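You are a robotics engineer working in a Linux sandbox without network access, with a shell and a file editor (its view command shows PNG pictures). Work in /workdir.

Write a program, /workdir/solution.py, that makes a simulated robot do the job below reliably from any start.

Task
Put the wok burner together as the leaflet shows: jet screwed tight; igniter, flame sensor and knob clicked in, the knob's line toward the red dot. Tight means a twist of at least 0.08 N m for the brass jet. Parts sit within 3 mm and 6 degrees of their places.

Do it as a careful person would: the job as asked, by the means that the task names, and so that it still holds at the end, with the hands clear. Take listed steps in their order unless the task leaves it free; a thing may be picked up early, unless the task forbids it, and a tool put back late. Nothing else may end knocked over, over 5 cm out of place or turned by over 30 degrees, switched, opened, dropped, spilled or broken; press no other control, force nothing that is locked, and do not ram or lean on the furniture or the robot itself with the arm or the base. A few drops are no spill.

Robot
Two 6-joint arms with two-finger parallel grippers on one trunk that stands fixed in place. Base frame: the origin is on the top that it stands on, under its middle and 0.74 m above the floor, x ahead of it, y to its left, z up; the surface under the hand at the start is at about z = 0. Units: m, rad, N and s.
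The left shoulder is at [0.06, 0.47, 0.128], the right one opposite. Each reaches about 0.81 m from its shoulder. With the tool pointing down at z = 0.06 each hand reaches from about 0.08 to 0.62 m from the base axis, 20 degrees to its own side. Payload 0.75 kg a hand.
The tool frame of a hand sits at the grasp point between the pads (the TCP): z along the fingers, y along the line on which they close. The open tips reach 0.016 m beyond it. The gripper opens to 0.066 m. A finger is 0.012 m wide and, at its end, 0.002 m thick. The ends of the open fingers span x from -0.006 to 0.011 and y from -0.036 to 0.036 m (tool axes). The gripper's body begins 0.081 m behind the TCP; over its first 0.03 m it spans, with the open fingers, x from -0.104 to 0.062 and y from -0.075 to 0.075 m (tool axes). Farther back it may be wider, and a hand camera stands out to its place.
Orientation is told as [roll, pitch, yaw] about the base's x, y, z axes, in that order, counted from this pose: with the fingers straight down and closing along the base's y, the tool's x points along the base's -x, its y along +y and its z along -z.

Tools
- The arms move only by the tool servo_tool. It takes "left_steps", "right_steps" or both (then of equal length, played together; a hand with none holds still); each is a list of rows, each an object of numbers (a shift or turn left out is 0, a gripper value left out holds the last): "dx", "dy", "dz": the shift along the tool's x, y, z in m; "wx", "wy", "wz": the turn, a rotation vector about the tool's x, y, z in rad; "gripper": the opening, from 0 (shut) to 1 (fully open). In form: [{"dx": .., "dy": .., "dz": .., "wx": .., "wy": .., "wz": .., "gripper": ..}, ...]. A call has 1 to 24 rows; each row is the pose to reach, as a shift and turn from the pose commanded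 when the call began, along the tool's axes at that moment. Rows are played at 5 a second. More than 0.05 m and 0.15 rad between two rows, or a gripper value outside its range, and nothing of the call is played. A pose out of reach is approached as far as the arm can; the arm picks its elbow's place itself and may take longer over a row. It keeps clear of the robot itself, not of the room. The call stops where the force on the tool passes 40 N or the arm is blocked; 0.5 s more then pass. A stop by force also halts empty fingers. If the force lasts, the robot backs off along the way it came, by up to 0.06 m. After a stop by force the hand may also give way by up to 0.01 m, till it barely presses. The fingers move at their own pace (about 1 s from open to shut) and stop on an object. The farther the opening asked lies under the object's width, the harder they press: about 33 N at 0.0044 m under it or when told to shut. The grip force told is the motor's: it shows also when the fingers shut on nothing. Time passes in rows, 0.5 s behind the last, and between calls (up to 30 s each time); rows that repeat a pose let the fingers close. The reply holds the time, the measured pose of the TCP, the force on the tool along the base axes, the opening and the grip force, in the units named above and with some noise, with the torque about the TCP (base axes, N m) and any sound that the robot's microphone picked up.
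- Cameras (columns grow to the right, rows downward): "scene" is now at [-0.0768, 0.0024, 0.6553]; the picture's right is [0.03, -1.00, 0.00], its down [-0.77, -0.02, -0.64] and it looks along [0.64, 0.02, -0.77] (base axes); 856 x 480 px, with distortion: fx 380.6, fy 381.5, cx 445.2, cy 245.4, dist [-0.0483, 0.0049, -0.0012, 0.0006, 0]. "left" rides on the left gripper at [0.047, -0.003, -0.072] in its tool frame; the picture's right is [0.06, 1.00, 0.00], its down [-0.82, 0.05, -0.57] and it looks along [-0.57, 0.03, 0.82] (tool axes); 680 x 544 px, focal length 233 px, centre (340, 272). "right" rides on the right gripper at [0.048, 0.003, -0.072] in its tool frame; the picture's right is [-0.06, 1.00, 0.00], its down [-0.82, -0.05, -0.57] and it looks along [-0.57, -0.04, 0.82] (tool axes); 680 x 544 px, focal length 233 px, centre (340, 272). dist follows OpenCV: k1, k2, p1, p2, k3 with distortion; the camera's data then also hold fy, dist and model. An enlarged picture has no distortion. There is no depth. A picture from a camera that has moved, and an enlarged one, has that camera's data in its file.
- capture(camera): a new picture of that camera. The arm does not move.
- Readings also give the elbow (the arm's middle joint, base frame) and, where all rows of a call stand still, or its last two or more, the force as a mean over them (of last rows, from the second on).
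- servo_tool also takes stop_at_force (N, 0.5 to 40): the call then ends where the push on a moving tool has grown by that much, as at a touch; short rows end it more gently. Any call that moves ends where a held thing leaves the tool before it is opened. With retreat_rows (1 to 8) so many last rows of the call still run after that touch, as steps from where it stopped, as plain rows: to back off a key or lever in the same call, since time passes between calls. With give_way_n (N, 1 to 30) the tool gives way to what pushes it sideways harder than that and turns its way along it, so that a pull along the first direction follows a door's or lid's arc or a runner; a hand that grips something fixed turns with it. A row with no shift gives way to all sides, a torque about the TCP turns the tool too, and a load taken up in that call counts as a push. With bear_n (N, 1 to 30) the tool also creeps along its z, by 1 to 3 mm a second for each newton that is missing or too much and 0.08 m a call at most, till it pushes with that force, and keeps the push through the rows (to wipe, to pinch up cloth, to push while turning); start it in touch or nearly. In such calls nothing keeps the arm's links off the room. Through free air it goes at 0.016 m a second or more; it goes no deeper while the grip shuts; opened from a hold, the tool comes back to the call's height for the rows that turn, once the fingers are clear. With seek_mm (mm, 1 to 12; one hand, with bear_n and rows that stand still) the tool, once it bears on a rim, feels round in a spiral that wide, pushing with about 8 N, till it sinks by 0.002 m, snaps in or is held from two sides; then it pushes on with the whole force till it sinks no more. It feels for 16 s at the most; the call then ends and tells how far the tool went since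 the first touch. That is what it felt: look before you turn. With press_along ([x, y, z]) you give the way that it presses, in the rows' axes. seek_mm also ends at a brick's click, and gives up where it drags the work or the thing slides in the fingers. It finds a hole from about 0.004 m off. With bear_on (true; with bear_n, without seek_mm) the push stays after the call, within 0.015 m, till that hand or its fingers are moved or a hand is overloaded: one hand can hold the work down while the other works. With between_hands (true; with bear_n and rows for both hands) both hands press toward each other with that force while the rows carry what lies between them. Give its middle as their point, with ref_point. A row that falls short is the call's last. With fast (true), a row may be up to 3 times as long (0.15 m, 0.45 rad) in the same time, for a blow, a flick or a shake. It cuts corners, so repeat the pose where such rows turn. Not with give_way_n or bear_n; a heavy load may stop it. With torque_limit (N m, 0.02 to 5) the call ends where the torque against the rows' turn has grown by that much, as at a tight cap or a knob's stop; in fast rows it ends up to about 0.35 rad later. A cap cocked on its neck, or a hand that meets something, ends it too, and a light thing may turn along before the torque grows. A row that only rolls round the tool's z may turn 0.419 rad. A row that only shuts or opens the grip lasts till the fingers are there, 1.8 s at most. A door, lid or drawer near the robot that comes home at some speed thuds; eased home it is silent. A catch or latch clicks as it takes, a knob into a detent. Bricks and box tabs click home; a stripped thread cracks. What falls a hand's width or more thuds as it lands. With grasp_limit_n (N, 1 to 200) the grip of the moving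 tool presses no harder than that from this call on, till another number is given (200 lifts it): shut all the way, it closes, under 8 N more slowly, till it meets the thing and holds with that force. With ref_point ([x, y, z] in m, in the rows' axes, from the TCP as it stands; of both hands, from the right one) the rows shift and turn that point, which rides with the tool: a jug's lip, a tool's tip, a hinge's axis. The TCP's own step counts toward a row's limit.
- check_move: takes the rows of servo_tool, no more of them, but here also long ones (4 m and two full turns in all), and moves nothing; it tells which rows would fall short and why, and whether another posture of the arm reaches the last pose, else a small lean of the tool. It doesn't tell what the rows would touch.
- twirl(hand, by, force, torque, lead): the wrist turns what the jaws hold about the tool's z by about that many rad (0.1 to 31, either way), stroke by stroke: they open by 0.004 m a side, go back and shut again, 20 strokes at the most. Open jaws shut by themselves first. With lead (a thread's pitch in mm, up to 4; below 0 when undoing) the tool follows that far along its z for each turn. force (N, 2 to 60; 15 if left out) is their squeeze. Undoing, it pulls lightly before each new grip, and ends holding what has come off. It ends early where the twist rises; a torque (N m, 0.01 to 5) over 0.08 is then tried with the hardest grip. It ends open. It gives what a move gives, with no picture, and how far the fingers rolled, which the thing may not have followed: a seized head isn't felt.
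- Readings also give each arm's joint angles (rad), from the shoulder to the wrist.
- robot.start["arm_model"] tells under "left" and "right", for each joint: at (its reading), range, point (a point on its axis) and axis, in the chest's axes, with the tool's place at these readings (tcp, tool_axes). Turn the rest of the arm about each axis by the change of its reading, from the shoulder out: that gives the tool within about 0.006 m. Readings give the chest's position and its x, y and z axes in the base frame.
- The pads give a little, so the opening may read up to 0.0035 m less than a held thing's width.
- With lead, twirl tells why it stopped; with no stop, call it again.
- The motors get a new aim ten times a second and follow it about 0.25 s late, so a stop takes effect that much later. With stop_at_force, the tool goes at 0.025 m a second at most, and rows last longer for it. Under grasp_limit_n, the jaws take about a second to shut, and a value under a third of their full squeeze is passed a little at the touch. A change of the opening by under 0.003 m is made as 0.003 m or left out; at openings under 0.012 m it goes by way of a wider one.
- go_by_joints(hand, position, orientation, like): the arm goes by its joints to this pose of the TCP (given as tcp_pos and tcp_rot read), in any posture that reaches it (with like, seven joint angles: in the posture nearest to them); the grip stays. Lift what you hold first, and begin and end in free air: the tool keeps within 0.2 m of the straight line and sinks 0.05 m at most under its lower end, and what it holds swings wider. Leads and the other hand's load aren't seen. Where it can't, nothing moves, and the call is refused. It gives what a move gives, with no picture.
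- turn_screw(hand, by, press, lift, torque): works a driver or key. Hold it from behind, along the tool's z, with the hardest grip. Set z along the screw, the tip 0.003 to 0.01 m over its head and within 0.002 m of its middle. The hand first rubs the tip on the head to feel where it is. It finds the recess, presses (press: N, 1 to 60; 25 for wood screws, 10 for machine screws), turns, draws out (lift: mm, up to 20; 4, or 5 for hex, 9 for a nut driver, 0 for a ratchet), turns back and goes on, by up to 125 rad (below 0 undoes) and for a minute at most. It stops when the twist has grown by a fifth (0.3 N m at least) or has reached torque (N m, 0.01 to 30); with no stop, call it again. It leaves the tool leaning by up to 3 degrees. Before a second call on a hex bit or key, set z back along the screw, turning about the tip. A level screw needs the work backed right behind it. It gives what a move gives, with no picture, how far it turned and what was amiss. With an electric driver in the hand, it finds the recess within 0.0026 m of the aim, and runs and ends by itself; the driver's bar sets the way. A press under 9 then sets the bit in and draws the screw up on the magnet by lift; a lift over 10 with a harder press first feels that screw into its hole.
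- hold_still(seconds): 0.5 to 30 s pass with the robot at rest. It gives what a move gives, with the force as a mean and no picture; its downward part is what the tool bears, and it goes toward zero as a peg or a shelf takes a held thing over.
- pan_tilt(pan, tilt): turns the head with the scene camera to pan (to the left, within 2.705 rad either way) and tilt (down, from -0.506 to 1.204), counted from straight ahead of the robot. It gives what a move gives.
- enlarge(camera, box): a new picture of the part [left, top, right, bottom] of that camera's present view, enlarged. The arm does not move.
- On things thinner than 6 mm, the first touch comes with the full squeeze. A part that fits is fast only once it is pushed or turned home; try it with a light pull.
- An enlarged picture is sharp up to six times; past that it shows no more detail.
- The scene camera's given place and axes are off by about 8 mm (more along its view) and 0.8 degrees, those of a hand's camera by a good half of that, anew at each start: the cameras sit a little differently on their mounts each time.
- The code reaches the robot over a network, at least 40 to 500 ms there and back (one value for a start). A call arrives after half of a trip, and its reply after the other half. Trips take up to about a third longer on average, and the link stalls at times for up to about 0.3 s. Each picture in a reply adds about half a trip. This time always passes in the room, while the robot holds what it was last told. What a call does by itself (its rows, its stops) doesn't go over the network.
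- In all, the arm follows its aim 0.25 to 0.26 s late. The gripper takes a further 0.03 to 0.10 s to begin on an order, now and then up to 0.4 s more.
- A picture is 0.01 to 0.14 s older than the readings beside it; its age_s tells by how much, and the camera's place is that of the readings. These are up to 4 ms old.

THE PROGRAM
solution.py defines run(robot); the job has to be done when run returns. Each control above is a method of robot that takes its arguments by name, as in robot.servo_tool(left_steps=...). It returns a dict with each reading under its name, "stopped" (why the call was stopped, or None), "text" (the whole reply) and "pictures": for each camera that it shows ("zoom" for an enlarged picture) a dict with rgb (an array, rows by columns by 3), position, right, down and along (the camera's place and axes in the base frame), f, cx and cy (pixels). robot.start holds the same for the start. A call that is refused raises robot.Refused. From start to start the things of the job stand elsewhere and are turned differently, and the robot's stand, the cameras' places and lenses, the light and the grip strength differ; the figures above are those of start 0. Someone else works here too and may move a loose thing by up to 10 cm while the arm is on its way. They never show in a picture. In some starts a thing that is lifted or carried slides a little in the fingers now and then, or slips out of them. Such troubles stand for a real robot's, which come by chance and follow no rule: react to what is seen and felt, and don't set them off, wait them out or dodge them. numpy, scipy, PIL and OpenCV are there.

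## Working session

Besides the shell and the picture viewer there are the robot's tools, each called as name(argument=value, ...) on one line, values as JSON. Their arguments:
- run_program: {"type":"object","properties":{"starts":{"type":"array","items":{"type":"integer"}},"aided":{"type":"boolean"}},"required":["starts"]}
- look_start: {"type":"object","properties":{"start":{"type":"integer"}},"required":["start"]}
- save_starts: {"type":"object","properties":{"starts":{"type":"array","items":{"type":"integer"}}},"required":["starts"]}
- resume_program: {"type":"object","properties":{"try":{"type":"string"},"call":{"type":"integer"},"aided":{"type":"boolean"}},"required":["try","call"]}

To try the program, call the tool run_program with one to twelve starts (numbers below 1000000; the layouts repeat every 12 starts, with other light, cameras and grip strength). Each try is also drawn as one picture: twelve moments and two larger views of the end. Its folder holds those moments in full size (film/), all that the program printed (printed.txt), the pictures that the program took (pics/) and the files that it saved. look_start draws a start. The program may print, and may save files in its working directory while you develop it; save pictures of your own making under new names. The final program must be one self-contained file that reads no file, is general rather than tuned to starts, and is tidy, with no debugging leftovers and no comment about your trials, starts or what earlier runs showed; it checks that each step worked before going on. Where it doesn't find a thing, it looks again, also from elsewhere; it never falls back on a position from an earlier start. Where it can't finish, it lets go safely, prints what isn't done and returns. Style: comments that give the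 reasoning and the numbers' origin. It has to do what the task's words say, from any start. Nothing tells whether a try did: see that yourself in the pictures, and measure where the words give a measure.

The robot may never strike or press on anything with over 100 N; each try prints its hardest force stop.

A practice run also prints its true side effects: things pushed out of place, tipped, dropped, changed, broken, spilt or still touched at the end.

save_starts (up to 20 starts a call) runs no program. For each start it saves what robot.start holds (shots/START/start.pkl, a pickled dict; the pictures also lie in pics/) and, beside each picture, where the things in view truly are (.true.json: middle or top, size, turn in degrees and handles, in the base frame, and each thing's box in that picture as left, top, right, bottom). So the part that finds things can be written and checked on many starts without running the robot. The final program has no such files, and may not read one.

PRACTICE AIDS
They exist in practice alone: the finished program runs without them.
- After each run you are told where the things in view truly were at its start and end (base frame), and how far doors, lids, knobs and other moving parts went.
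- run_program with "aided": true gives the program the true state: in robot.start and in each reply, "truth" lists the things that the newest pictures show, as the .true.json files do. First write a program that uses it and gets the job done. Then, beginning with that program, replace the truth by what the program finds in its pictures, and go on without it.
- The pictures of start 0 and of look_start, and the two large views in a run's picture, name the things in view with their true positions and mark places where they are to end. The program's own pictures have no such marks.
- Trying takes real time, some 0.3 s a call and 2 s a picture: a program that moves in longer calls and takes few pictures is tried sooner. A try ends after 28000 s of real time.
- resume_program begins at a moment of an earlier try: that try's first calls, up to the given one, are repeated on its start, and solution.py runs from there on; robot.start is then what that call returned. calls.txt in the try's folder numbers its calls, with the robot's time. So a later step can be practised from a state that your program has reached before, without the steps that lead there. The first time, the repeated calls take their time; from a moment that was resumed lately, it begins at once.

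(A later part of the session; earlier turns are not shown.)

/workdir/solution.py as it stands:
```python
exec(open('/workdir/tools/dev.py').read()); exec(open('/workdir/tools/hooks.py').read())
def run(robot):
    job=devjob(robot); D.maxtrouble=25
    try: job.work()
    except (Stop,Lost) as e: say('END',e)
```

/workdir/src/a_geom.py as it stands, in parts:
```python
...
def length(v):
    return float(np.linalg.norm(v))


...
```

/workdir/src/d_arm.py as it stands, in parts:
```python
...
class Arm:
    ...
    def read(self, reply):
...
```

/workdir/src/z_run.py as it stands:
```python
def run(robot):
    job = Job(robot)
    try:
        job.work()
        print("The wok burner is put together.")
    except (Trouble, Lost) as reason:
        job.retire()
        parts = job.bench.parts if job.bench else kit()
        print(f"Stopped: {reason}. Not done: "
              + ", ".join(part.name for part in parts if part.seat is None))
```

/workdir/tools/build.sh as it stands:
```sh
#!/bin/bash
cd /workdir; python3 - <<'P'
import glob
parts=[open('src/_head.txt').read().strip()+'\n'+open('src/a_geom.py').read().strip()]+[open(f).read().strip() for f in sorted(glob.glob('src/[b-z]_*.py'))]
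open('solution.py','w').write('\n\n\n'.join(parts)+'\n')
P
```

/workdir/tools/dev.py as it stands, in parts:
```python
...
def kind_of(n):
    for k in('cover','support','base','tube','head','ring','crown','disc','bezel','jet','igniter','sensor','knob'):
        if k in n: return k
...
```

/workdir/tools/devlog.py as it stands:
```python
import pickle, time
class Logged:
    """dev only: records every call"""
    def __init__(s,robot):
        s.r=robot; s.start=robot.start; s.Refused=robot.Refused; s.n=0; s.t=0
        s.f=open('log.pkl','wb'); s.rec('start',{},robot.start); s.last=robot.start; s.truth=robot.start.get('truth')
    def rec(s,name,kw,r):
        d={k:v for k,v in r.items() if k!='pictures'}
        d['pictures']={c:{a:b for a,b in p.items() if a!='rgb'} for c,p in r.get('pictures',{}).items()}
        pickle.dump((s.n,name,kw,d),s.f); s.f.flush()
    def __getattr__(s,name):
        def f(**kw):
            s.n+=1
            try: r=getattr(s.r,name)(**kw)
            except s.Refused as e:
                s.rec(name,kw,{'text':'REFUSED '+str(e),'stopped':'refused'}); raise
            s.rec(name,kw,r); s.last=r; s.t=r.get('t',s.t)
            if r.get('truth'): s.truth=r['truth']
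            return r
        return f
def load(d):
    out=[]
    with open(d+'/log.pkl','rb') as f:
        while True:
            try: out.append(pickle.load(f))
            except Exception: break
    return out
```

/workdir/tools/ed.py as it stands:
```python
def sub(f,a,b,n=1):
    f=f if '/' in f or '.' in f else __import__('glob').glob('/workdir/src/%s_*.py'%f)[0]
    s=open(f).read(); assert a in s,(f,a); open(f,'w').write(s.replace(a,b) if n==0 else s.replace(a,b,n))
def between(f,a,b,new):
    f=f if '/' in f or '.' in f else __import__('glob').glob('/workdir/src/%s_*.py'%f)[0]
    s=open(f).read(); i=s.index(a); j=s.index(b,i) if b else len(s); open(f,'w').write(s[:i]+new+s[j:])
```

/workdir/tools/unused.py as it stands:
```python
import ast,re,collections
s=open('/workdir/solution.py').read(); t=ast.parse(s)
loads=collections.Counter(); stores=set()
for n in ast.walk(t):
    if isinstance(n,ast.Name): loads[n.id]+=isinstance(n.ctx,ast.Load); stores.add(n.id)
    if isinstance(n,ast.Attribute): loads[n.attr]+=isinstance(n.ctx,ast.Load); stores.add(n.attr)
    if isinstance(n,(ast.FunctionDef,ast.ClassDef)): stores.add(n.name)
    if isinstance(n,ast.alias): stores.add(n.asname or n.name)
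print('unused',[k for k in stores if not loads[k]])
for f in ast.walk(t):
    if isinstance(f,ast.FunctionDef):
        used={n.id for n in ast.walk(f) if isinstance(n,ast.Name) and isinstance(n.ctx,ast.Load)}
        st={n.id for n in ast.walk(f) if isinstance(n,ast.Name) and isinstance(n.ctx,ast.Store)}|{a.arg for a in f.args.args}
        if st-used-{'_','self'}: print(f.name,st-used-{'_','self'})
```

```bash
cd /workdir && tools/build.sh && cmp solution.py bak/solution_052.py; for r in 1216 2423 2495; do echo == $r; grep -n -B3 -A8 "RECOVER.*not where" runs/052_start$r/out.txt | grep "inspect\|survey\|RECOVER\|leg" | cut -c1-230; done; cat tools/slips.py | head -30
```

```text
== 1216
433- 606   724 inspect centre disc none 0.02/275 0.02/282 0.04/375 0.03/280 0.02/366 (0.8s)  !!the centre disc is not where it was seen
435: 606   724 RECOVER <run_path>.Trouble: the centre disc is not where it was seen
439- 617   732 survey  0.87/120 0.83/183 0.85/220 0.74/594 0.76/284 0.75/304 (1.4s) 
440- 617   732 leg centre disc right lean 22 -> [ 0.  0. 45.] lean 23 room [12. 12.]  (0.9s) 
443- 619   741 inspect right centre disc at [-107.6 -279.5  -45.3] tilt 0.0 yaw -176.0 ERR [-1.1  1.1 -0.6] tilt 0/0 0.76/285 0.76/284 0.56/372 (0.2s) 
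== 2423
114- 197   282 inspect igniter none 0.08/158 0.06/166 0.16/129 0.18/117 0.15/146 0.25/143 (0.8s)  !!the igniter is not where it was seen
116: 197   282 RECOVER <run_path>.Trouble: the igniter is not where it was seen
120- 209   292 survey igniter? ERR [-1.5  0.7  0.8] tilt 85/90; flame sensor? ERR [-1.   0.4 -0.3] tilt 90/90 0.38/115 0.24/93 0.38/115 0.26/98 0.26/172 0.35/176 (5.6s) 
123- 211   305 inspect right igniter at [ -77.6 -136.3  -38.9] tilt 89.9 yaw -133.0 ERR [-0.9  0.3  0. ] tilt 90/90 0.68/173 0.61/174 0.53/169 (0.1s) 
124- 211   305 leg igniter right lean 17 -> [-112.   27.    6.] lean 8 room [ 7. 12.]  (15.6s) 
== 2495
166- 275   345 inspect flame sensor none 0.14/171 0.12/162 0.18/133 0.19/131 0.21/127 0.27/129 (2.1s)  !!the flame sensor is not where it was seen
168: 275   345 RECOVER <run_path>.Trouble: the flame sensor is not where it was seen
172- 286   355 survey centre disc? ERR [-0.3  3.6  2.6] tilt 9/11 0.84/1230 0.86/288 0.42/178 0.66/172 0.42/177 0.37/174 (2.0s) 
173- 286   355 leg flame sensor right lean 30 -> [ -0. -69.   1.] lean 60 room [12. 12.]  (0.2s) 
176- 288   364 inspect right flame sensor at [-234.6 -238.6  -51.4] tilt 90.0 yaw -97.9 ERR [ 1.6 -1.1 -0.3] tilt 90/90 0.73/168 0.73/168 0.53/147 (0.1s) 
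import glob,re
for f in sorted(glob.glob('runs/0[2-9]*/out.txt')):
    L=open(f).read().split('\n')
    for i,l in enumerate(L):
      try:
        if 'RECOVER' in l and 'slipped' in l:
            b=[x for x in L[:i] if ' inspect ' in x][-1]; a=[x for x in L[i:] if ' inspect ' in x and ' at ' in x][:1]
            at=lambda x:re.search(r'at (\[.*?\]) tilt (\S+)',x).groups() if ' at ' in x else None
            print(f[5:-8],l.split('the ')[1][:14],at(b),'->',a and at(a[0]))
      except Exception: pass
```

```bash
cd /workdir && python - <<'EOF'
exec(open('tools/dev.py').read())
for r,k in ((1216,'disc'),(2423,'igniter'),(2495,'sensor')):
    last=None
    for e in load(f'runs/052_start{r}'):
        for t in e[3].get('truth') or []:
            if kind_of(t['name'])==k and (last is None or length(np.array(t['centre'])-last)>.008):
                last=np.array(t['centre']); print(r,k,e[0],t['centre'],end=' | ')
    print()
EOF
```

```text
1216 disc 0 [0.309, -0.259, 0.01] | 1216 disc 605 [0.262, -0.249, 0.01] | 1216 disc 606 [0.25, -0.247, 0.01] | 1216 disc 626 [0.25, -0.247, 0.025] | 1216 disc 627 [0.389, 0.013, 0.125] | 1216 disc 633 [0.387, 0.019, 0.115] | 1216 disc 641 [0.39, 0.019, 0.098] | 
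2423 igniter 0 [0.212, -0.233, 0.008] | 2423 igniter 196 [0.271, -0.181, 0.008] | 2423 igniter 220 [0.271, -0.182, 0.023] | 2423 igniter 221 [0.233, 0.001, 0.068] | 2423 igniter 226 [0.233, 0.001, 0.057] | 2423 igniter 245 [0.234, 0.001, 0.069] | 2423 igniter 246 [0.353, 0.034, 0.097] | 2423 igniter 253 [0.353, 0.034, 0.086] | 2423 igniter 255 [0.352, 0.032, 0.094] | 2423 igniter 257 [0.354, 0.034, 0.085] | 2423 igniter 263 [0.354, 0.034, 0.071] | 
2495 sensor 0 [0.154, -0.372, -0.001] | 2495 sensor 274 [0.161, -0.3, -0.001] | 2495 sensor 275 [0.162, -0.292, -0.001] | 2495 sensor 295 [0.161, -0.292, 0.013] | 2495 sensor 296 [0.258, -0.146, 0.119] | 2495 sensor 297 [0.364, -0.103, 0.099] | 2495 sensor 304 [0.363, -0.103, 0.088] | 2495 sensor 310 [0.363, -0.103, 0.073] | 
```

```bash
cd /workdir && cat src/d_arm.py
```

```text
# ----------------------------------------------------------------------------- an arm

class Trouble(Exception):
    """A step did not work out; the message tells what was seen or felt."""


class Stopped(Trouble):
    """The robot ended a move by itself."""


class Lost(Exception):
    """The job cannot be finished."""


DOWN = np.diag([-1.0, 1.0, -1.0])       # the tool's axes at roll = pitch = yaw = 0
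JOINTS = [0, 1, 3, 4, 5, 6]             # of the seven readings, the third is no joint
# Rows stay a little under the 0.05 m, 0.15 rad and 0.419 rad of roll that servo_tool takes.
ROW_SHIFT, ROW_TURN, ROW_ROLL, ROWS = 0.047, 0.143, 0.41, 24
STIFFNESS = np.array([43, 265, 227, 78, 37, 10.4])      # of the joints' servos, N m / rad
RUN_UP = np.array([4, 6, 9, 6, 9, 6]) / 1000            # thrice the scatter of their commands, rad


def tool_axes(yaw, lean=0.0):
    """Fingers down, then leaning toward the heading yaw."""
    return turn(yaw * Z) @ turn(-lean * Y) @ DOWN


class Chain:
    """The kinematics of one arm, from the robot's own model."""

    def __init__(self, start, name):
        model, chest = start["arm_model"][name], np.array(start["chest position"])
        self.zero = np.array(model["at"])[JOINTS]
        self.low, self.high = np.array(model["range"])[JOINTS].T
        self.points = np.array(model["point"])[JOINTS] + chest
        self.axes = unit(np.array(model["axis"])[JOINTS])
        axes = Rotation.from_matrix(np.array(model["tool_axes"]).T).as_matrix()
        self.tcp = pose(np.array(model["tcp"]) + chest, axes)
        # The model's rounding aside, the last joint turns exactly about the tool's z.
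        self.handedness = np.sign(self.axes[5] @ axes[:, 2])
        self.points[5], self.axes[5] = self.tcp[:3, 3], self.handedness * axes[:, 2]
        self.shoulder = self.points[1]

    def links(self, q):
        """The tool's pose, and a point and the direction of each joint's axis."""
        M, points, axes = np.eye(4), [], []
        for point, axis, angle in zip(self.points, self.axes, q - self.zero):
            points.append(carry(M, point))
            axes.append(M[:3, :3] @ axis)
            R = turn(axis * angle)
            M = M @ pose(point - R @ point, R)
        return M @ self.tcp, np.array(points), np.array(axes)

    def forward(self, q):
        return self.links(q)[0]

    def jacobian(self, q, point):
        _, points, axes = self.links(q)
        return np.c_[np.cross(axes, point - points), axes].T

    def gravity(self, q):
        """The weight's torque on each joint. Rough masses do: Lag scales the result."""
        T, p, axes = self.links(q)
        masses = ((0.8, 0.3 * p[1] + 0.7 * p[2], 2), (1.1, 0.3 * p[2] + 0.7 * p[4], 3),
                  (0.8, (p[4] + T[:3, 3]) / 2, 5))
        return sum((np.cross(at - p, -9.8 * mass * Z) * axes).sum(1) * (np.arange(6) < bearers)
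                   for mass, at, bearers in masses)

    def solve(self, poses):
        """Joint angles for many tool poses, elbow up and wrist unflipped; NaN out of reach.
        The last three axes meet in a point, which splits the problem in two."""
        def about(axis, angles):
            return Rotation.from_rotvec(np.nan_to_num(angles)[:, None] * axis).as_matrix()

        def swing(axis, a, b):
            a, b = (v - np.multiply.outer(v @ axis, axis) for v in (a, b))
            return np.arctan2(np.cross(a, b) @ axis, (a * b).sum(-1))

        def undo(R, v):
            return np.einsum("nji,nj->ni", R, v)

        a, wrist = self.axes, self.points[4]
        upper, fore = self.points[2] - self.shoulder, wrist - self.points[2]
        to = (poses @ np.r_[carry(inverse(self.tcp), wrist), 1])[:, :3] - self.shoulder
        waist = swing(a[0], np.cross(a[1], Z), to)
        cosine = ((to * to).sum(1) - upper @ upper - fore @ fore) / 2 / length(upper) / length(fore)
        elbow = np.arccos(cosine.clip(-1, 1)) - swing(a[2], upper, fore)
        lift = swing(a[1], upper + about(a[2], elbow) @ fore, undo(about(a[0], waist), to))
        R = about(a[0], waist) @ about(a[1], lift) @ about(a[2], elbow)
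        R = R.transpose(0, 2, 1) @ poses[:, :3, :3] @ self.tcp[:3, :3].T
        sense = np.sign(swing(a[4], a[3], a[5]) * self.zero[4])
        roll = swing(a[3], a[4], sense * np.cross(a[3], R @ a[5]))
        pitch = swing(a[4], a[5], undo(about(a[3], roll), R @ a[5]))
        spin = swing(a[5], a[4], undo(about(a[3], roll) @ about(a[4], pitch), R @ a[4]))
        q = wrap(self.zero + np.c_[waist, lift, elbow, roll, pitch, spin])
        return np.where(abs(cosine)[:, None] < 1, q, np.nan)

    def discomfort(self, q, least=0.3):
        """0 for an easy posture, growing toward a stretched or folded elbow, a straight
        wrist and the joints' ends; infinite where the arm cannot be steered any more."""
        room = np.minimum(q - self.low, self.high - q)
        upper, fore = self.points[2] - self.shoulder, self.points[4] - self.points[2]
        bend = angle_between(upper, fore) + q[:, 2] - self.zero[2]
        tight = np.c_[room / 0.3, (bend - 0.25) / 0.65, q[:, 4] / 0.6, (2.9 - bend) / 0.5,
                      (2.2 - abs(q[:, 3])) / 0.9]
        cost = ((1 - tight).clip(0) ** 2).sum(1)
        return np.where((tight > least).all(1), 8 * cost, np.inf)


class Estimate:
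    """Unknown weights of a linear model, learnt measurement by measurement (Kalman)."""

    def __init__(self, mean, deviation):
        self.mean, self.cover = np.array(mean, float), np.diag(np.square(deviation, dtype=float))

    def learn(self, rows, values, noise):
        gain = self.cover @ rows.T @ np.linalg.inv(rows @ self.cover @ rows.T + noise)
        self.mean += gain @ (values - rows @ self.mean)
        self.cover -= gain @ rows @ self.cover


class Lag:
    """How far a joint's command has to lead the joint: a sag under the arm's weight, and a
    friction that grows with that load and changes sides with the way the joint moves."""

    # Per joint, in mrad: offset, sag per N m, friction, friction per N m; typical values
    # of these arms, which each move then corrects.
    TYPICAL = ((0, 0, 2.7, 0), (0, -2.7, 6, 1.5), (0, -1.3, 3.5, 0.6), (0, -15, 2.2, 1),
               (0, -10, 4, 2), (0, 0, 3.5, 0))
    DOUBT = ((1, 0, 0.7, 0), (3, 0.6, 2, 0.5), (3, 0.6, 1.5, 0.4), (1, 6, 0.7, 2), (2, 8, 1, 3),
             (1, 0, 1, 0))

    def __init__(self):
        self.weights = Estimate(np.ravel(self.TYPICAL) / 1000, np.ravel(self.DOUBT) / 1000)
        self.posture = np.zeros(6)

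    @staticmethod
    def terms(own, load, ways):
        """own and load are the torques of the arm's weight and of what acts on the hand."""
        return block_diag(*np.c_[np.ones(6), own, ways, ways * abs(own + load)])

    def lead(self, own, load, ways):
        return self.terms(own, load, ways) @ self.weights.mean - load / STIFFNESS

    def learn(self, q, own, load, ways, leads, noise, slid):
        """A joint tells its lead if it slid, or if it stuck under more than was thought enough.
        What the model misses changes with the posture."""
        telling = slid | (ways * (leads - self.lead(own, load, ways)) > 0)
        drift, self.posture = 0.0003 + 0.003 * min(length(q - self.posture), 0.5), q
        self.weights.cover[::2, ::2] += drift ** 2 * np.eye(12)
        self.weights.learn(self.terms(own, load, ways)[telling],
                           (leads + load / STIFFNESS)[telling], noise[telling][:, telling])


class Arm:
    """One arm with its hand. All poses are true ones of the fingertips' frame, in the frame
    in which the head saw the burner; the motors' readings are corrected to that."""

    def __init__(self, robot, name):
        self.robot, self.name, self.side = robot, name, 1 if name == "left" else -1
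        self.chain, self.lag = Chain(robot.start, name), Lag()
        self.foot = Body([FOOT], pose(self.chain.shoulder))
        self.read(robot.start)
        self.aim, self.ways = self.q, np.zeros(6)
        self.tips = pose((3.6 * MM, 0, 15 * MM))      # the hand's frame in the tool's
        self.lens = Lens(robot, name)
        self.mount = inverse(self.command) @ camera_pose(robot.start["pictures"][name])
        self.eye = inverse(self.tips) @ self.mount      # the camera in the hand's frame
        self.part = self.grip = None
        self.parked = self.clicked = self.touches = False
        size = self.error_terms(self.q).shape[1]
        self.errors = Estimate(np.zeros(size), np.ones(size))

    # -- where the hand is

    def read(self, reply):
        # The angles come in steps of 1.5 mrad, the tool's place to 0.1 mm: use both.
        q = np.array(reply[self.name + "_joint angles"])[JOINTS]
        place = self.chain.forward(q)[:3, 3]
        J = self.chain.jacobian(q, place)[:3]
        miss = reply[self.name + "_tcp_pos"] - place
        self.q = q + J.T @ np.linalg.solve(J @ J.T + 0.2 ** 2 * np.eye(3), miss)
        self.gap = reply[self.name + "_width"]
        self.reply = reply

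    def view(self, points=None):
        """A picture by the hand's camera. Its given pose is finer than the joints' readings."""
        picture = self.lens.shoot(self.pose @ self.eye, points)
        T = self.chain.forward(self.q)
        J = self.chain.jacobian(self.q, T[:3, 3])
        miss = twist_between(T, camera_pose(picture) @ inverse(self.mount))
        self.q = self.q + np.linalg.lstsq(J, miss, rcond=1e-3)[0]
        return View(picture, self.pose @ self.eye)

    def error_terms(self, q):
        """How the hand's true pose differs from the read one, per unit of each likely cause:
        joint offsets and their change with the angle, bending, the hand's and the foot's seat."""
        T = self.chain.forward(q) @ self.tips
        J = self.chain.jacobian(q, T[:3, 3])
        foot = np.eye(6)
        foot[:3, 3:] = np.cross(np.eye(3), T[:3, 3] - self.chain.shoulder).T
        return np.hstack([spread(8 * MM, 0.3 * DEG), foot[:, 3:] * 0.8 * DEG, J * 1.5 * DEG,
                          J * np.sin(q) * 0.5 * DEG, J * np.cos(q) * 0.5 * DEG,
                          J * self.chain.gravity(q) / STIFFNESS * 0.3,
                          spread(4 * MM, 0.7 * DEG, 3 * DEG, T[:3, :3])])

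    def correction(self, q):
        tips = (self.chain.forward(q) @ self.tips)[:3, 3]
        return motion(self.error_terms(q) @ self.errors.mean, tips)

    def pose_at(self, q):
        return self.correction(q) @ self.chain.forward(q) @ self.tips

    @property
    def pose(self):
        return self.pose_at(self.q)

    def doubt(self):
        terms = self.error_terms(self.q)
        floor = spread(0.7 * MM, 0.25 * DEG) ** 2
        return np.linalg.cholesky(terms @ self.errors.cover @ terms.T + floor)

    def seen_at(self, T, cover):
        """Learns from a true pose. The plain offsets may drift, so the last look counts most."""
        self.errors.cover[:6, :6] += np.diag([0.05] * 3 + [0.3] * 3) ** 2
        twist = twist_between(self.chain.forward(self.q) @ self.tips, T)
        self.errors.learn(self.error_terms(self.q), twist,
                          9 * cover + spread(0.15 * MM, 0.05 * DEG) ** 2)

    def joints_for(self, poses):
        """Joint angles for many poses, to a few mm: enough to choose among them."""
        tips = inverse(self.chain.forward(self.q)) @ self.pose
        return self.chain.solve(np.asarray(poses) @ inverse(tips))

    def solve(self, T, leeway=6 * DEG):
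        """Joint angles for a pose. At the end of its reach the hand leans outward a little."""
        q, leans = self.q, np.arange(0, leeway + 1e-6, 0.5 * DEG)
        for _ in range(3):
            goal = inverse(self.correction(q)) @ T
            axis = unit(np.cross(goal[:3, 3] - self.chain.shoulder, Z))
            goals = np.tile(goal, (len(leans), 1, 1))
            outward = Rotation.from_rotvec(np.outer(leans, axis)).as_matrix()
            goals[:, :3, :3] = outward @ goal[:3, :3]
            options = self.chain.solve(goals @ inverse(self.tips))
            usable = np.isfinite(self.chain.discomfort(options, 0.15))
            if not usable.any():
                raise Trouble(f"the {self.name} hand does not reach {T[:3, 3].round(3)}")
            q = options[usable.argmax()]
        return q

    def reaches(self, poses):
        """Whether it reaches all these poses without the wrist flipping between them."""
        try:
            return np.ptp([self.solve(T) for T in poses], axis=0).max() < 1 and all(
                self.may_go(T) for T in poses)
        except Trouble:
            return False

    def fingers(self):
        return Body(fingers(self.gap), self.pose)

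    def limbs(self):
        """The hand, and upper arm and forearm as rods, for what they hide from the head."""
        points = self.chain.links(self.q)[1]
        return [self.fingers(), Body(PALM, self.pose)] + [
            Body([peg(38, -25, length(b - a) / MM + 25)], pose(a, turn_onto(Z, unit(b - a))))
            for a, b in ((points[1], points[2]), (points[2], points[4]))]

    # -- moving it

    def call(self, control, aim, **arguments):
        """Calls a control that leaves the joints with this command, unless it is stopped:
        then the robot takes the measured pose for its command."""
        try:
            reply = getattr(self.robot, control)(**arguments)
        except self.robot.Refused as refusal:
            raise Trouble(f"the {self.name} arm refused: {refusal}") from None
        self.read(reply)
        self.clicked |= bool(re.search("heard:.*(snap|click)", reply["text"]))
        self.aim = self.q if reply["stopped"] else aim
        if self.part and self.gap < 0.6 * self.grip.width:
            raise Trouble(f"the {self.part_with().name} has slipped out of the {self.name} hand")
        if reply["stopped"]:
            raise Stopped(f"the {self.name} arm was {reply['stopped']}")

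    def part_with(self):
        """Notes that the hand no longer holds its part; where that ends has yet to be seen."""
        part = self.part
        part.T, part.sure = self.pose @ inverse(self.grip.G), False
        self.part = self.grip = None
        return part

    @property
    def command(self):
        return self.chain.forward(self.aim)

    def row(self, aim):
        step = twist_of(inverse(self.command) @ self.chain.forward(aim), np.zeros(3))
        return dict(zip(("dx", "dy", "dz", "wx", "wy", "wz"), step.tolist()))

    def may_go(self, T):
        """Near the arm's foot only the robot can tell whether it lets the hand go to a pose.
        It is asked for one 3 mm nearer and lower, which leaves room for corrections."""
        if self.foot.distance(carry(T, hand_cloud(round(OPEN / MM))), 50 * MM).min() > 40 * MM:
            return True
        inward = heading(bearing(self.chain.shoulder - T[:3, 3]))
        aim = self.solve(shifted(T, 3 * MM * (inward - Z)))
        reply = self.robot.check_move(**{self.name + "_steps": [self.row(aim)]})
        return "no clear posture" not in reply["text"]

    def send(self, aims, gap=None, when=0, **options):
        """Plays joint commands as rows of servo_tool, split to its limits. The fingers go
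        to the gap from the row numbered when."""
        path = [self.aim]
        for aim in aims:
            step = twist_between(self.chain.forward(path[-1]), self.chain.forward(aim))
            limit = ROW_TURN if (aim - path[-1])[:5].any() else ROW_ROLL
            count = int(max(length(step[:3]) / ROW_SHIFT, length(step[3:]) / limit)) + 1
            path += list(np.linspace(path[-1], aim, count + 1)[1:])
        when = when % (len(path) - 1) + 1
        for first in range(1, len(path), ROWS):
            some = path[first:first + ROWS]
            rows = [self.row(aim) for aim in some]
            if gap is not None and 0 <= when - first < ROWS:
                rows[when - first]["gripper"] = float(np.clip(gap / OPEN, 0, 1))
            self.call("servo_tool", some[-1], **{self.name + "_steps": rows}, **options)

    def jump(self, aim):
        """Gives the joints a new command directly. Rows of servo_tool land up to a tenth of
        their length off; this is good to 0.2 mm and makes the commanded pose known again."""
        T = self.chain.forward(aim)
        angles = Rotation.from_matrix(T[:3, :3] @ DOWN).as_euler("xyz")
        self.call("go_by_joints", aim, hand=self.name, position=T[:3, 3].tolist(),
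                  orientation=angles.tolist(), like=np.insert(aim, 2, 0).tolist())

    def torques(self, q):
        """Those of the arm's own weight, and of the part in the hand."""
        load = np.zeros(6)
        if self.part:
            T = self.chain.forward(q) @ self.tips @ inverse(self.grip.G)
            load = -9.8 * self.part.mass * self.chain.jacobian(q, carry(T, self.part.middle))[2]
        return self.chain.gravity(q), load

    def leading(self, path):
        """The commands under which the joints really run along the path. A joint that is to
        stay is kept amid its friction."""
        path = np.array([self.q, *path])
        aims, moving = [], np.ptp(path, axis=0) > 0.0015
        for before, q in zip(path, path[1:]):
            self.ways = np.where(abs(q - before) > 1e-4, np.sign(q - before), self.ways) * moving
            aims.append(q + self.lag.lead(*self.torques(q), self.ways))
        return aims

    def follow(self, path, gap=None, when=0):
        aims = self.leading(path)
        self.send(aims + aims[-1:], gap, when)     # one row more lets the arm come to rest

    def step(self, q):
        """Goes to near joint angles and, in free air, learns from where it comes to rest."""
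        before = self.q
        self.jump(self.leading([q])[0])
        self.call("hold_still", self.aim, seconds=0.5)
        # In free air, friction reads as up to 6 N upward and the hand ends within 2.5 mm.
        # If it misses twice running without such a force, the fault is the model's.
        miss = length((self.pose_at(q) - self.pose)[:3, 3])
        upward = self.reply[self.name + "_ft_force"][2]
        self.touches = upward > 9 or (miss > 5 * MM and not self.touches)
        if self.touches:
            return
        # The robot solves for the joints to some 3 mrad of the tool's turn.
        scatter = np.linalg.solve(self.chain.jacobian(self.q, self.command[:3, 3]),
                                  spread(0.25 * MM, 0.003))
        self.lag.learn(self.q, *self.torques(self.q), self.ways, self.aim - self.q,
                       scatter @ scatter.T, self.ways * (self.q - before) > RUN_UP / 2)

    def near(self, T):
        """Joint angles for a near pose: over a few cm the joints' way there is straight."""
        q = self.solve(T)
        if abs(q - self.q).max() > 1:
            raise Trouble(f"the {self.name} wrist would have to flip")
        return q

    def move(self, T):
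        self.step(self.near(T))

    def feel(self, T, step=2 * MM):
        """Moves in short rows to a pose that may lie beyond a touch."""
        twist = twist_between(self.pose, T)
        count = int(max(length(twist[:3]), length(twist[3:]) / 10) / step) + 2
        self.follow(np.linspace(self.q, self.near(T), count)[1:])

    def approach(self, T, back, within, attempts=4):
        """Comes to pose T from the offset back. Only a joint that slides ends where it is
        told, so all get a run-up; what is learnt from a miss corrects the next attempt."""
        goal = self.near(T)
        way = goal - self.solve(shifted(T, back))
        before = goal - np.copysign(np.maximum(abs(way), RUN_UP), way)
        for attempt in range(attempts):
            self.step(before)
            self.step(goal)
            if self.touches or length((T - self.pose)[:3, 3] / within) < 1 + 0.3 * attempt:
                break

    def push(self, force, **options):
        """Leans on what the hand touches with this force. The joints are springs, so a mere
        shift of the command would push sideways as well."""
        torques = self.chain.jacobian(self.q, self.pose[:3, 3])[:3].T @ force
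        self.ways = np.clip(torques / STIFFNESS / 0.005, -1, 1)
        aim = self.q + torques / STIFFNESS + self.lag.lead(*self.torques(self.q), self.ways)
        self.send([(self.aim + aim) / 2, aim, aim], **options)

    def jaws(self, gap, force=200):
        """Takes the strain off the arm first, so that it neither springs nor drags."""
        self.push(0 * Z, gap=gap, when=-1, grasp_limit_n=force)

    def swing(self, corners, pace=0.95):
        """Joint angles through some postures, a row apart, slower at both ends."""
        path = np.vstack([np.linspace(a, b, 5, False) for a, b in zip(corners, corners[1:])]
                         + [corners[-1]])
        poses = [self.chain.forward(q) for q in path]
        twists = [twist_between(A, B) for A, B in zip(poses, poses[1:])]
        rows = np.cumsum([0] + [max(length(t[:3]) / ROW_SHIFT, length(t[3:]) / ROW_TURN, 1e-6)
                                for t in twists])
        speeds = np.r_[0.4, np.ones(int(rows[-1] / pace + 0.3)), 0.4]
        marks = rows[-1] * speeds.cumsum() / speeds.sum()
        return list(np.transpose([np.interp(marks, rows, angles) for angles in path.T]))

    def rolled(self, q, angle):
        """The same posture with the last joint at that angle about the tool's z."""
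        return np.r_[q[:5], self.chain.handedness * angle]

    def roll(self, angle, torque):
        """Turns the last joint alone toward that angle, till it meets that much torque.
        Tells whether it did. One full call of rows is slow enough for the stop's delay."""
        try:
            self.send(np.linspace(self.aim, self.rolled(self.aim, angle), ROWS + 1)[1:],
                      torque_limit=torque)
        except Stopped as stop:
            return "torque" in str(stop)
        return False

    def roll_axis(self):
        """Where the last joint's axis passes the fingertips."""
        return (self.pose + self.pose_at(self.q + np.pi * np.eye(6)[5]))[:3, 3] / 2
```

```bash
cd /workdir && cat src/a_geom.py; grep -n "open(\|truth\|pickle\|import os\|start [0-9]\|trial" solution.py
```

```text
import collections
import contextlib
import copy
import functools
import itertools
import re

import cv2
import numpy as np
from scipy import ndimage, sparse
from scipy.linalg import block_diag
from scipy.spatial import ConvexHull
from scipy.spatial.distance import cdist
from scipy.spatial.transform import Rotation

MM = 1e-3
DEG = np.pi / 180
X, Y, Z = np.eye(3)


# ----------------------------------------------------------------------------- poses
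# A pose is a 4 x 4 matrix. A twist is a shift and a rotation vector, in that order.

def unit(v):
    v = np.asarray(v, float)
    return v / (np.linalg.norm(v, axis=-1, keepdims=True) + 1e-12)


def length(v):
    return float(np.linalg.norm(v))


def angle_between(a, b):
    return float(np.arccos(np.clip(unit(a) @ unit(b), -1, 1)))


def wrap(angle, period=2 * np.pi):
    return (angle + period / 2) % period - period / 2


def heading(angle):
    return np.array([np.cos(angle), np.sin(angle), 0.0])


def bearing(v):
    return float(np.arctan2(v[1], v[0]))


def turn(vector):
    return cv2.Rodrigues(np.asarray(vector, float))[0]


def turn_vector(matrix):
    return Rotation.from_matrix(matrix).as_rotvec()


def turn_onto(a, b):
    """The smallest rotation that takes direction a to direction b."""
    axis = np.cross(a, b)
    if length(axis) < 1e-9:
        axis = np.cross(a, X if abs(a[0]) < 0.9 else Y)
    return turn(unit(axis) * angle_between(a, b))


def around(centre, radius):
    """Points on a ball: what an enlarged picture has to take in."""
    return centre + radius * unit(list(itertools.product((-1, 0, 1), repeat=3)))


def sample(points, count):
    return points[np.linspace(0, len(points) - 1, count).astype(int)]


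def pose(position=(0, 0, 0), rotation=np.eye(3)):
    T = np.eye(4)
    T[:3, :3], T[:3, 3] = rotation, position
    return T


def inverse(T):
    return np.linalg.inv(T)


def carry(T, points):
    return np.asarray(points, float) @ T[:3, :3].T + T[:3, 3]


def shifted(T, shift):
    return pose(shift) @ T


def levelled(T, height):
    return pose(np.r_[T[:2, 3], height], turn(bearing(T[:3, 0]) * Z))


def motion(twist, pivot):
    """The rigid motion that turns about pivot and then shifts."""
    R = turn(twist[3:])
    return pose(pivot - R @ pivot + twist[:3], R)


def twist_of(M, pivot):
    return np.r_[carry(M, pivot) - pivot, turn_vector(M[:3, :3])]


def twist_between(A, B):
    return twist_of(B @ inverse(A), A[:3, 3])


# ----------------------------------------------------------------------------- solids
# Every thing is a few turned or flat-faced solids. A solid tells which of its edges can
# show from a point of view, and where it cuts a ray; that is all that the vision needs.

CREASE = np.cos(25 * DEG)   # faces that meet more flatly than this show no edge


def straight_edge(p, q, outward, spacing):
    """Points, tangents and outward along a line; outward is zero except on an outline."""
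    count = int(length(q - p) / spacing + 0.5)
    share = (np.arange(count)[:, None] + 0.5) / max(count, 1)
    return p + share * (q - p), unit(q - p) + 0 * share, outward + 0 * share


class Turned:
    """A solid of revolution. The profile (radius, height; mm) runs counter-clockwise."""

    def __init__(self, profile, at=(0, 0)):
        self.a = np.array(profile, float) * MM
        self.b = np.roll(self.a, -1, axis=0)
        self.at = np.r_[at, 0] * MM
        self.normal = unit((self.b - self.a)[:, ::-1] * [1, -1])
        radius, low, high = self.a[:, 0].max(), self.a[:, 1].min(), self.a[:, 1].max()
        self.middle = self.at + Z * (low + high) / 2
        self.reach = np.hypot(radius, (high - low) / 2)

    def edges(self, eye, spacing):
        eye = eye - self.at
        found = []
        for (r, z), end, before, after in zip(self.a, self.b, np.roll(self.normal, 1, 0),
                                              self.normal):
            if r > 0:
                angles = np.linspace(0, 2 * np.pi, max(10, int(2 * np.pi * r / spacing)), False)
                radial = np.c_[np.cos(angles), np.sin(angles), 0 * angles]
                sight = np.c_[radial @ eye - r, np.full(len(angles), eye[2] - z)]
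                one, two = sight @ before > 0, sight @ after > 0
                outline = (one != two) & (before[0] * after[1] > before[1] * after[0])
                keep = outline | (one & two & (before @ after < CREASE))
                out = (radial * (before + after)[0] + Z * (before + after)[1]) * outline[:, None]
                tangent = radial[:, [1, 0, 2]] * [-1, 1, 0]
                found.append(((self.at + r * radial + z * Z)[keep], tangent[keep], out[keep]))
            if abs(after[0]) > 0.2 and r + end[0] > 0:
                # The two lines along which the sight grazes a cylinder or cone.
                cosine = (r - after[1] / after[0] * (eye[2] - z)) / (length(eye[:2]) + 1e-9)
                for side in (1, -1) if abs(cosine) < 1 else ():
                    plane = np.array([heading(bearing(eye) + side * np.arccos(cosine)), Z])
                    p, q = self.at + np.array([(r, z), end]) @ plane
                    found.append(straight_edge(p, q, after @ plane, spacing))
        return found

    def cut(self, origins, rays):
        """How far along each ray its first crossing of the surface lies (inf: none)."""
        o, d = (origins - self.at)[:, :, None], rays[:, :, None]
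        (r0, z0), (r1, z1) = self.a.T, self.b.T
        level = z0 == z1
        with np.errstate(all="ignore"):
            t = (z0[level] - o[:, 2]) / d[:, 2]
            r = np.hypot(o[:, 0] + t * d[:, 0], o[:, 1] + t * d[:, 1])
            cuts = [np.where((t > 0) & ((r - r0[level]) * (r - r1[level]) <= 0), t, np.inf)]
            r0, z0, r1, z1 = (v[~level & (r0 + r1 > 0)] for v in (r0, z0, r1, z1))
            slope = (r1 - r0) / (z1 - z0)
            start, rate = r0 + slope * (o[:, 2] - z0), slope * d[:, 2]
            a = d[:, 0] ** 2 + d[:, 1] ** 2 - rate ** 2
            b = o[:, 0] * d[:, 0] + o[:, 1] * d[:, 1] - start * rate
            root = np.sqrt(b * b - a * (o[:, 0] ** 2 + o[:, 1] ** 2 - start ** 2))
            for t in ((-b - root) / a, (-b + root) / a):
                z = o[:, 2] + t * d[:, 2]
                cuts.append(np.where((t > 0) & ((z - z0) * (z - z1) <= 0), t, np.inf))
        return np.hstack(cuts).min(1)

    def distance(self, points):
        """Distance from the surface, below zero inside."""
        p = points - self.at
        p = np.c_[np.hypot(p[:, 0], p[:, 1]), p[:, 2]][:, None] - self.a
        side = self.b - self.a
        share = np.clip((p * side).sum(2) / (side * side).sum(1), 0, 1)
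        gaps = np.linalg.norm(p - share[..., None] * side, axis=2)
        spans = (p[..., 1] >= 0) != (p[..., 1] >= side[:, 1])
        before = (p[..., 0] * side[:, 1] < p[..., 1] * side[:, 0]) == (side[:, 1] > 0)
        inside = (spans & before).sum(1) % 2
        return gaps[:, self.a[:, 0] + self.b[:, 0] > 0].min(1) * (1 - 2 * inside)

    def surface(self, spacing):
        circles = []
        for a, b in zip(self.a, self.b):
            for r, z in np.linspace(a, b, int(length(b - a) / spacing) + 1, False):
                angles = np.linspace(0, 2 * np.pi, int(2 * np.pi * r / spacing) + 4, False)
                if r > 0:
                    circles.append(np.c_[r * np.cos(angles), r * np.sin(angles), z + 0 * angles])
        return np.vstack(circles) + self.at


class Block:
    """The convex hull of some corners (mm)."""

    def __init__(self, corners, creases=True):
        self.corners = np.array(corners, float) * MM
        hull = ConvexHull(self.corners)
        self.planes = np.unique(hull.equations.round(7), axis=0)
        self.middle = self.corners.mean(0)
        self.reach = np.linalg.norm(self.corners - self.middle, axis=1).max()
        self.triangles = self.corners[hull.simplices]
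        self.lines = []
        for i, neighbours in enumerate(hull.neighbors):
            for k, j in enumerate(neighbours):
                one, two = hull.equations[[i, j], :3]
                if i < j and one @ two < 0.99999:
                    p, q = self.corners[np.delete(hull.simplices[i], k)]
                    self.lines.append((p, q, one, two, creases and one @ two < CREASE))

    def edges(self, eye, spacing):
        found = []
        for p, q, one, two, sharp in self.lines:
            facing = int(one @ (eye - p) > 0) + int(two @ (eye - p) > 0)
            if facing == 1 or (facing == 2 and sharp):
                found.append(straight_edge(p, q, (one + two) * (facing == 1), spacing))
        return found

    def cut(self, origins, rays):
        rate = rays @ self.planes[:, :3].T + 1e-15
        t = -(origins @ self.planes[:, :3].T + self.planes[:, 3]) / rate
        enter = np.where(rate < 0, t, 0).max(1).clip(0)
        leave = np.where(rate > 0, t, np.inf).min(1)
        return np.where(enter < leave, enter, np.inf)

    def distance(self, points):
        return (points @ self.planes[:, :3].T + self.planes[:, 3]).max(1)

    def surface(self, spacing):
        points = [self.corners]
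        points += [np.linspace(p, q, int(length(q - p) / spacing) + 2) for p, q, *_ in self.lines]
        for triangle in self.triangles:
            n = int(np.ptp(triangle, axis=0).max() / spacing) + 1
            shares = [(i, j, n - i - j) for i in range(n + 1) for j in range(n + 1 - i)]
            points.append(np.array(shares) @ triangle / n)
        points = np.vstack(points)
        first = np.unique((points / spacing).round(), axis=0, return_index=True)[1]
        return points[np.union1d(first, np.arange(len(self.corners)))]


def box(xs, ys, zs, angle=0.0, **kind):
    return Block(np.array(list(itertools.product(xs, ys, zs))) @ turn(angle * Z).T, **kind)


class Body:
    """Solids that move as one, and where they are."""

    def __init__(self, solids, T=None, spacing=1.5 * MM):
        self.solids, self.T, self.spacing = solids, T, spacing
        self.middles = np.array([solid.middle for solid in solids])
        self.reaches = np.array([solid.reach for solid in solids])

    def at(self, T):
        twin = copy.copy(self)
        twin.T = T
        return twin

    def surface(self, spacing):
        return np.vstack([solid.surface(spacing) for solid in self.solids])

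    def edges(self, eye):
        eye = carry(inverse(self.T), eye)
        found = [e for solid in self.solids for e in solid.edges(eye, self.spacing)]
        points, tangents, outward = (np.vstack(column) for column in zip(*found))
        R = self.T[:3, :3]
        return carry(self.T, points), tangents @ R.T, outward @ R.T

    def cut(self, origins, rays):
        """For unit rays: the distance to the first surface."""
        origins, rays = carry(inverse(self.T), origins) + 0 * rays, rays @ self.T[:3, :3]
        along = (self.middles @ rays.T - (origins * rays).sum(1)).clip(0)
        passes = cdist(self.middles, origins, "sqeuclidean") - along ** 2
        near = passes <= 1.01 * self.reaches[:, None] ** 2
        first = np.full(len(rays), np.inf)
        for k in np.flatnonzero(near.any(1)):
            some = near[k]
            first[some] = np.minimum(first[some], self.solids[k].cut(origins[some], rays[some]))
        return first

    def distance(self, points, limit):
        """Distance of each point from the body, as far as it is under the limit."""
        points = carry(inverse(self.T), points)
        near = cdist(self.middles, points) < self.reaches[:, None] + limit
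        least = np.full(len(points), limit)
        for k in np.flatnonzero(near.any(1)):
            some = near[k]
            least[some] = np.minimum(least[some], self.solids[k].distance(points[some]))
        return least


def first_cut(bodies, origins, rays):
    return np.min([body.cut(origins, rays) for body in bodies], axis=0)


def distances(bodies, points, limit=0.05):
    return np.min([body.distance(points, limit) for body in bodies], axis=0)
```

```bash
cd /workdir && python - <<'EOF'
exec(open('tools/ed.py').read())
sub('z','''    except (Trouble, Lost) as reason:
''','''    except Exception as reason:     # whatever the cause, no hand may be left holding or pressing
''')
EOF
tools/build.sh && awk 'length>100' solution.py | head; python tools/unused.py; python -c "import ast;ast.parse(open('solution.py').read())"; cp solution.py bak/solution_053.py; rm -rf bak/src_053; cp -r src bak/src_053; tail -12 solution.py; wc -l solution.py; df -h /workdir | tail -1
```

```text
unused ['run', '_']


def run(robot):
    job = Job(robot)
    try:
        job.work()
        print("The wok burner is put together.")
    except Exception as reason:     # whatever the cause, no hand may be left holding or pressing
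        job.retire()
        parts = job.bench.parts if job.bench else kit()
        print(f"Stopped: {reason}. Not done: "
              + ", ".join(part.name for part in parts if part.seat is None))
2634 solution.py
/dev/vda        252G   29G   53G  35% /
```

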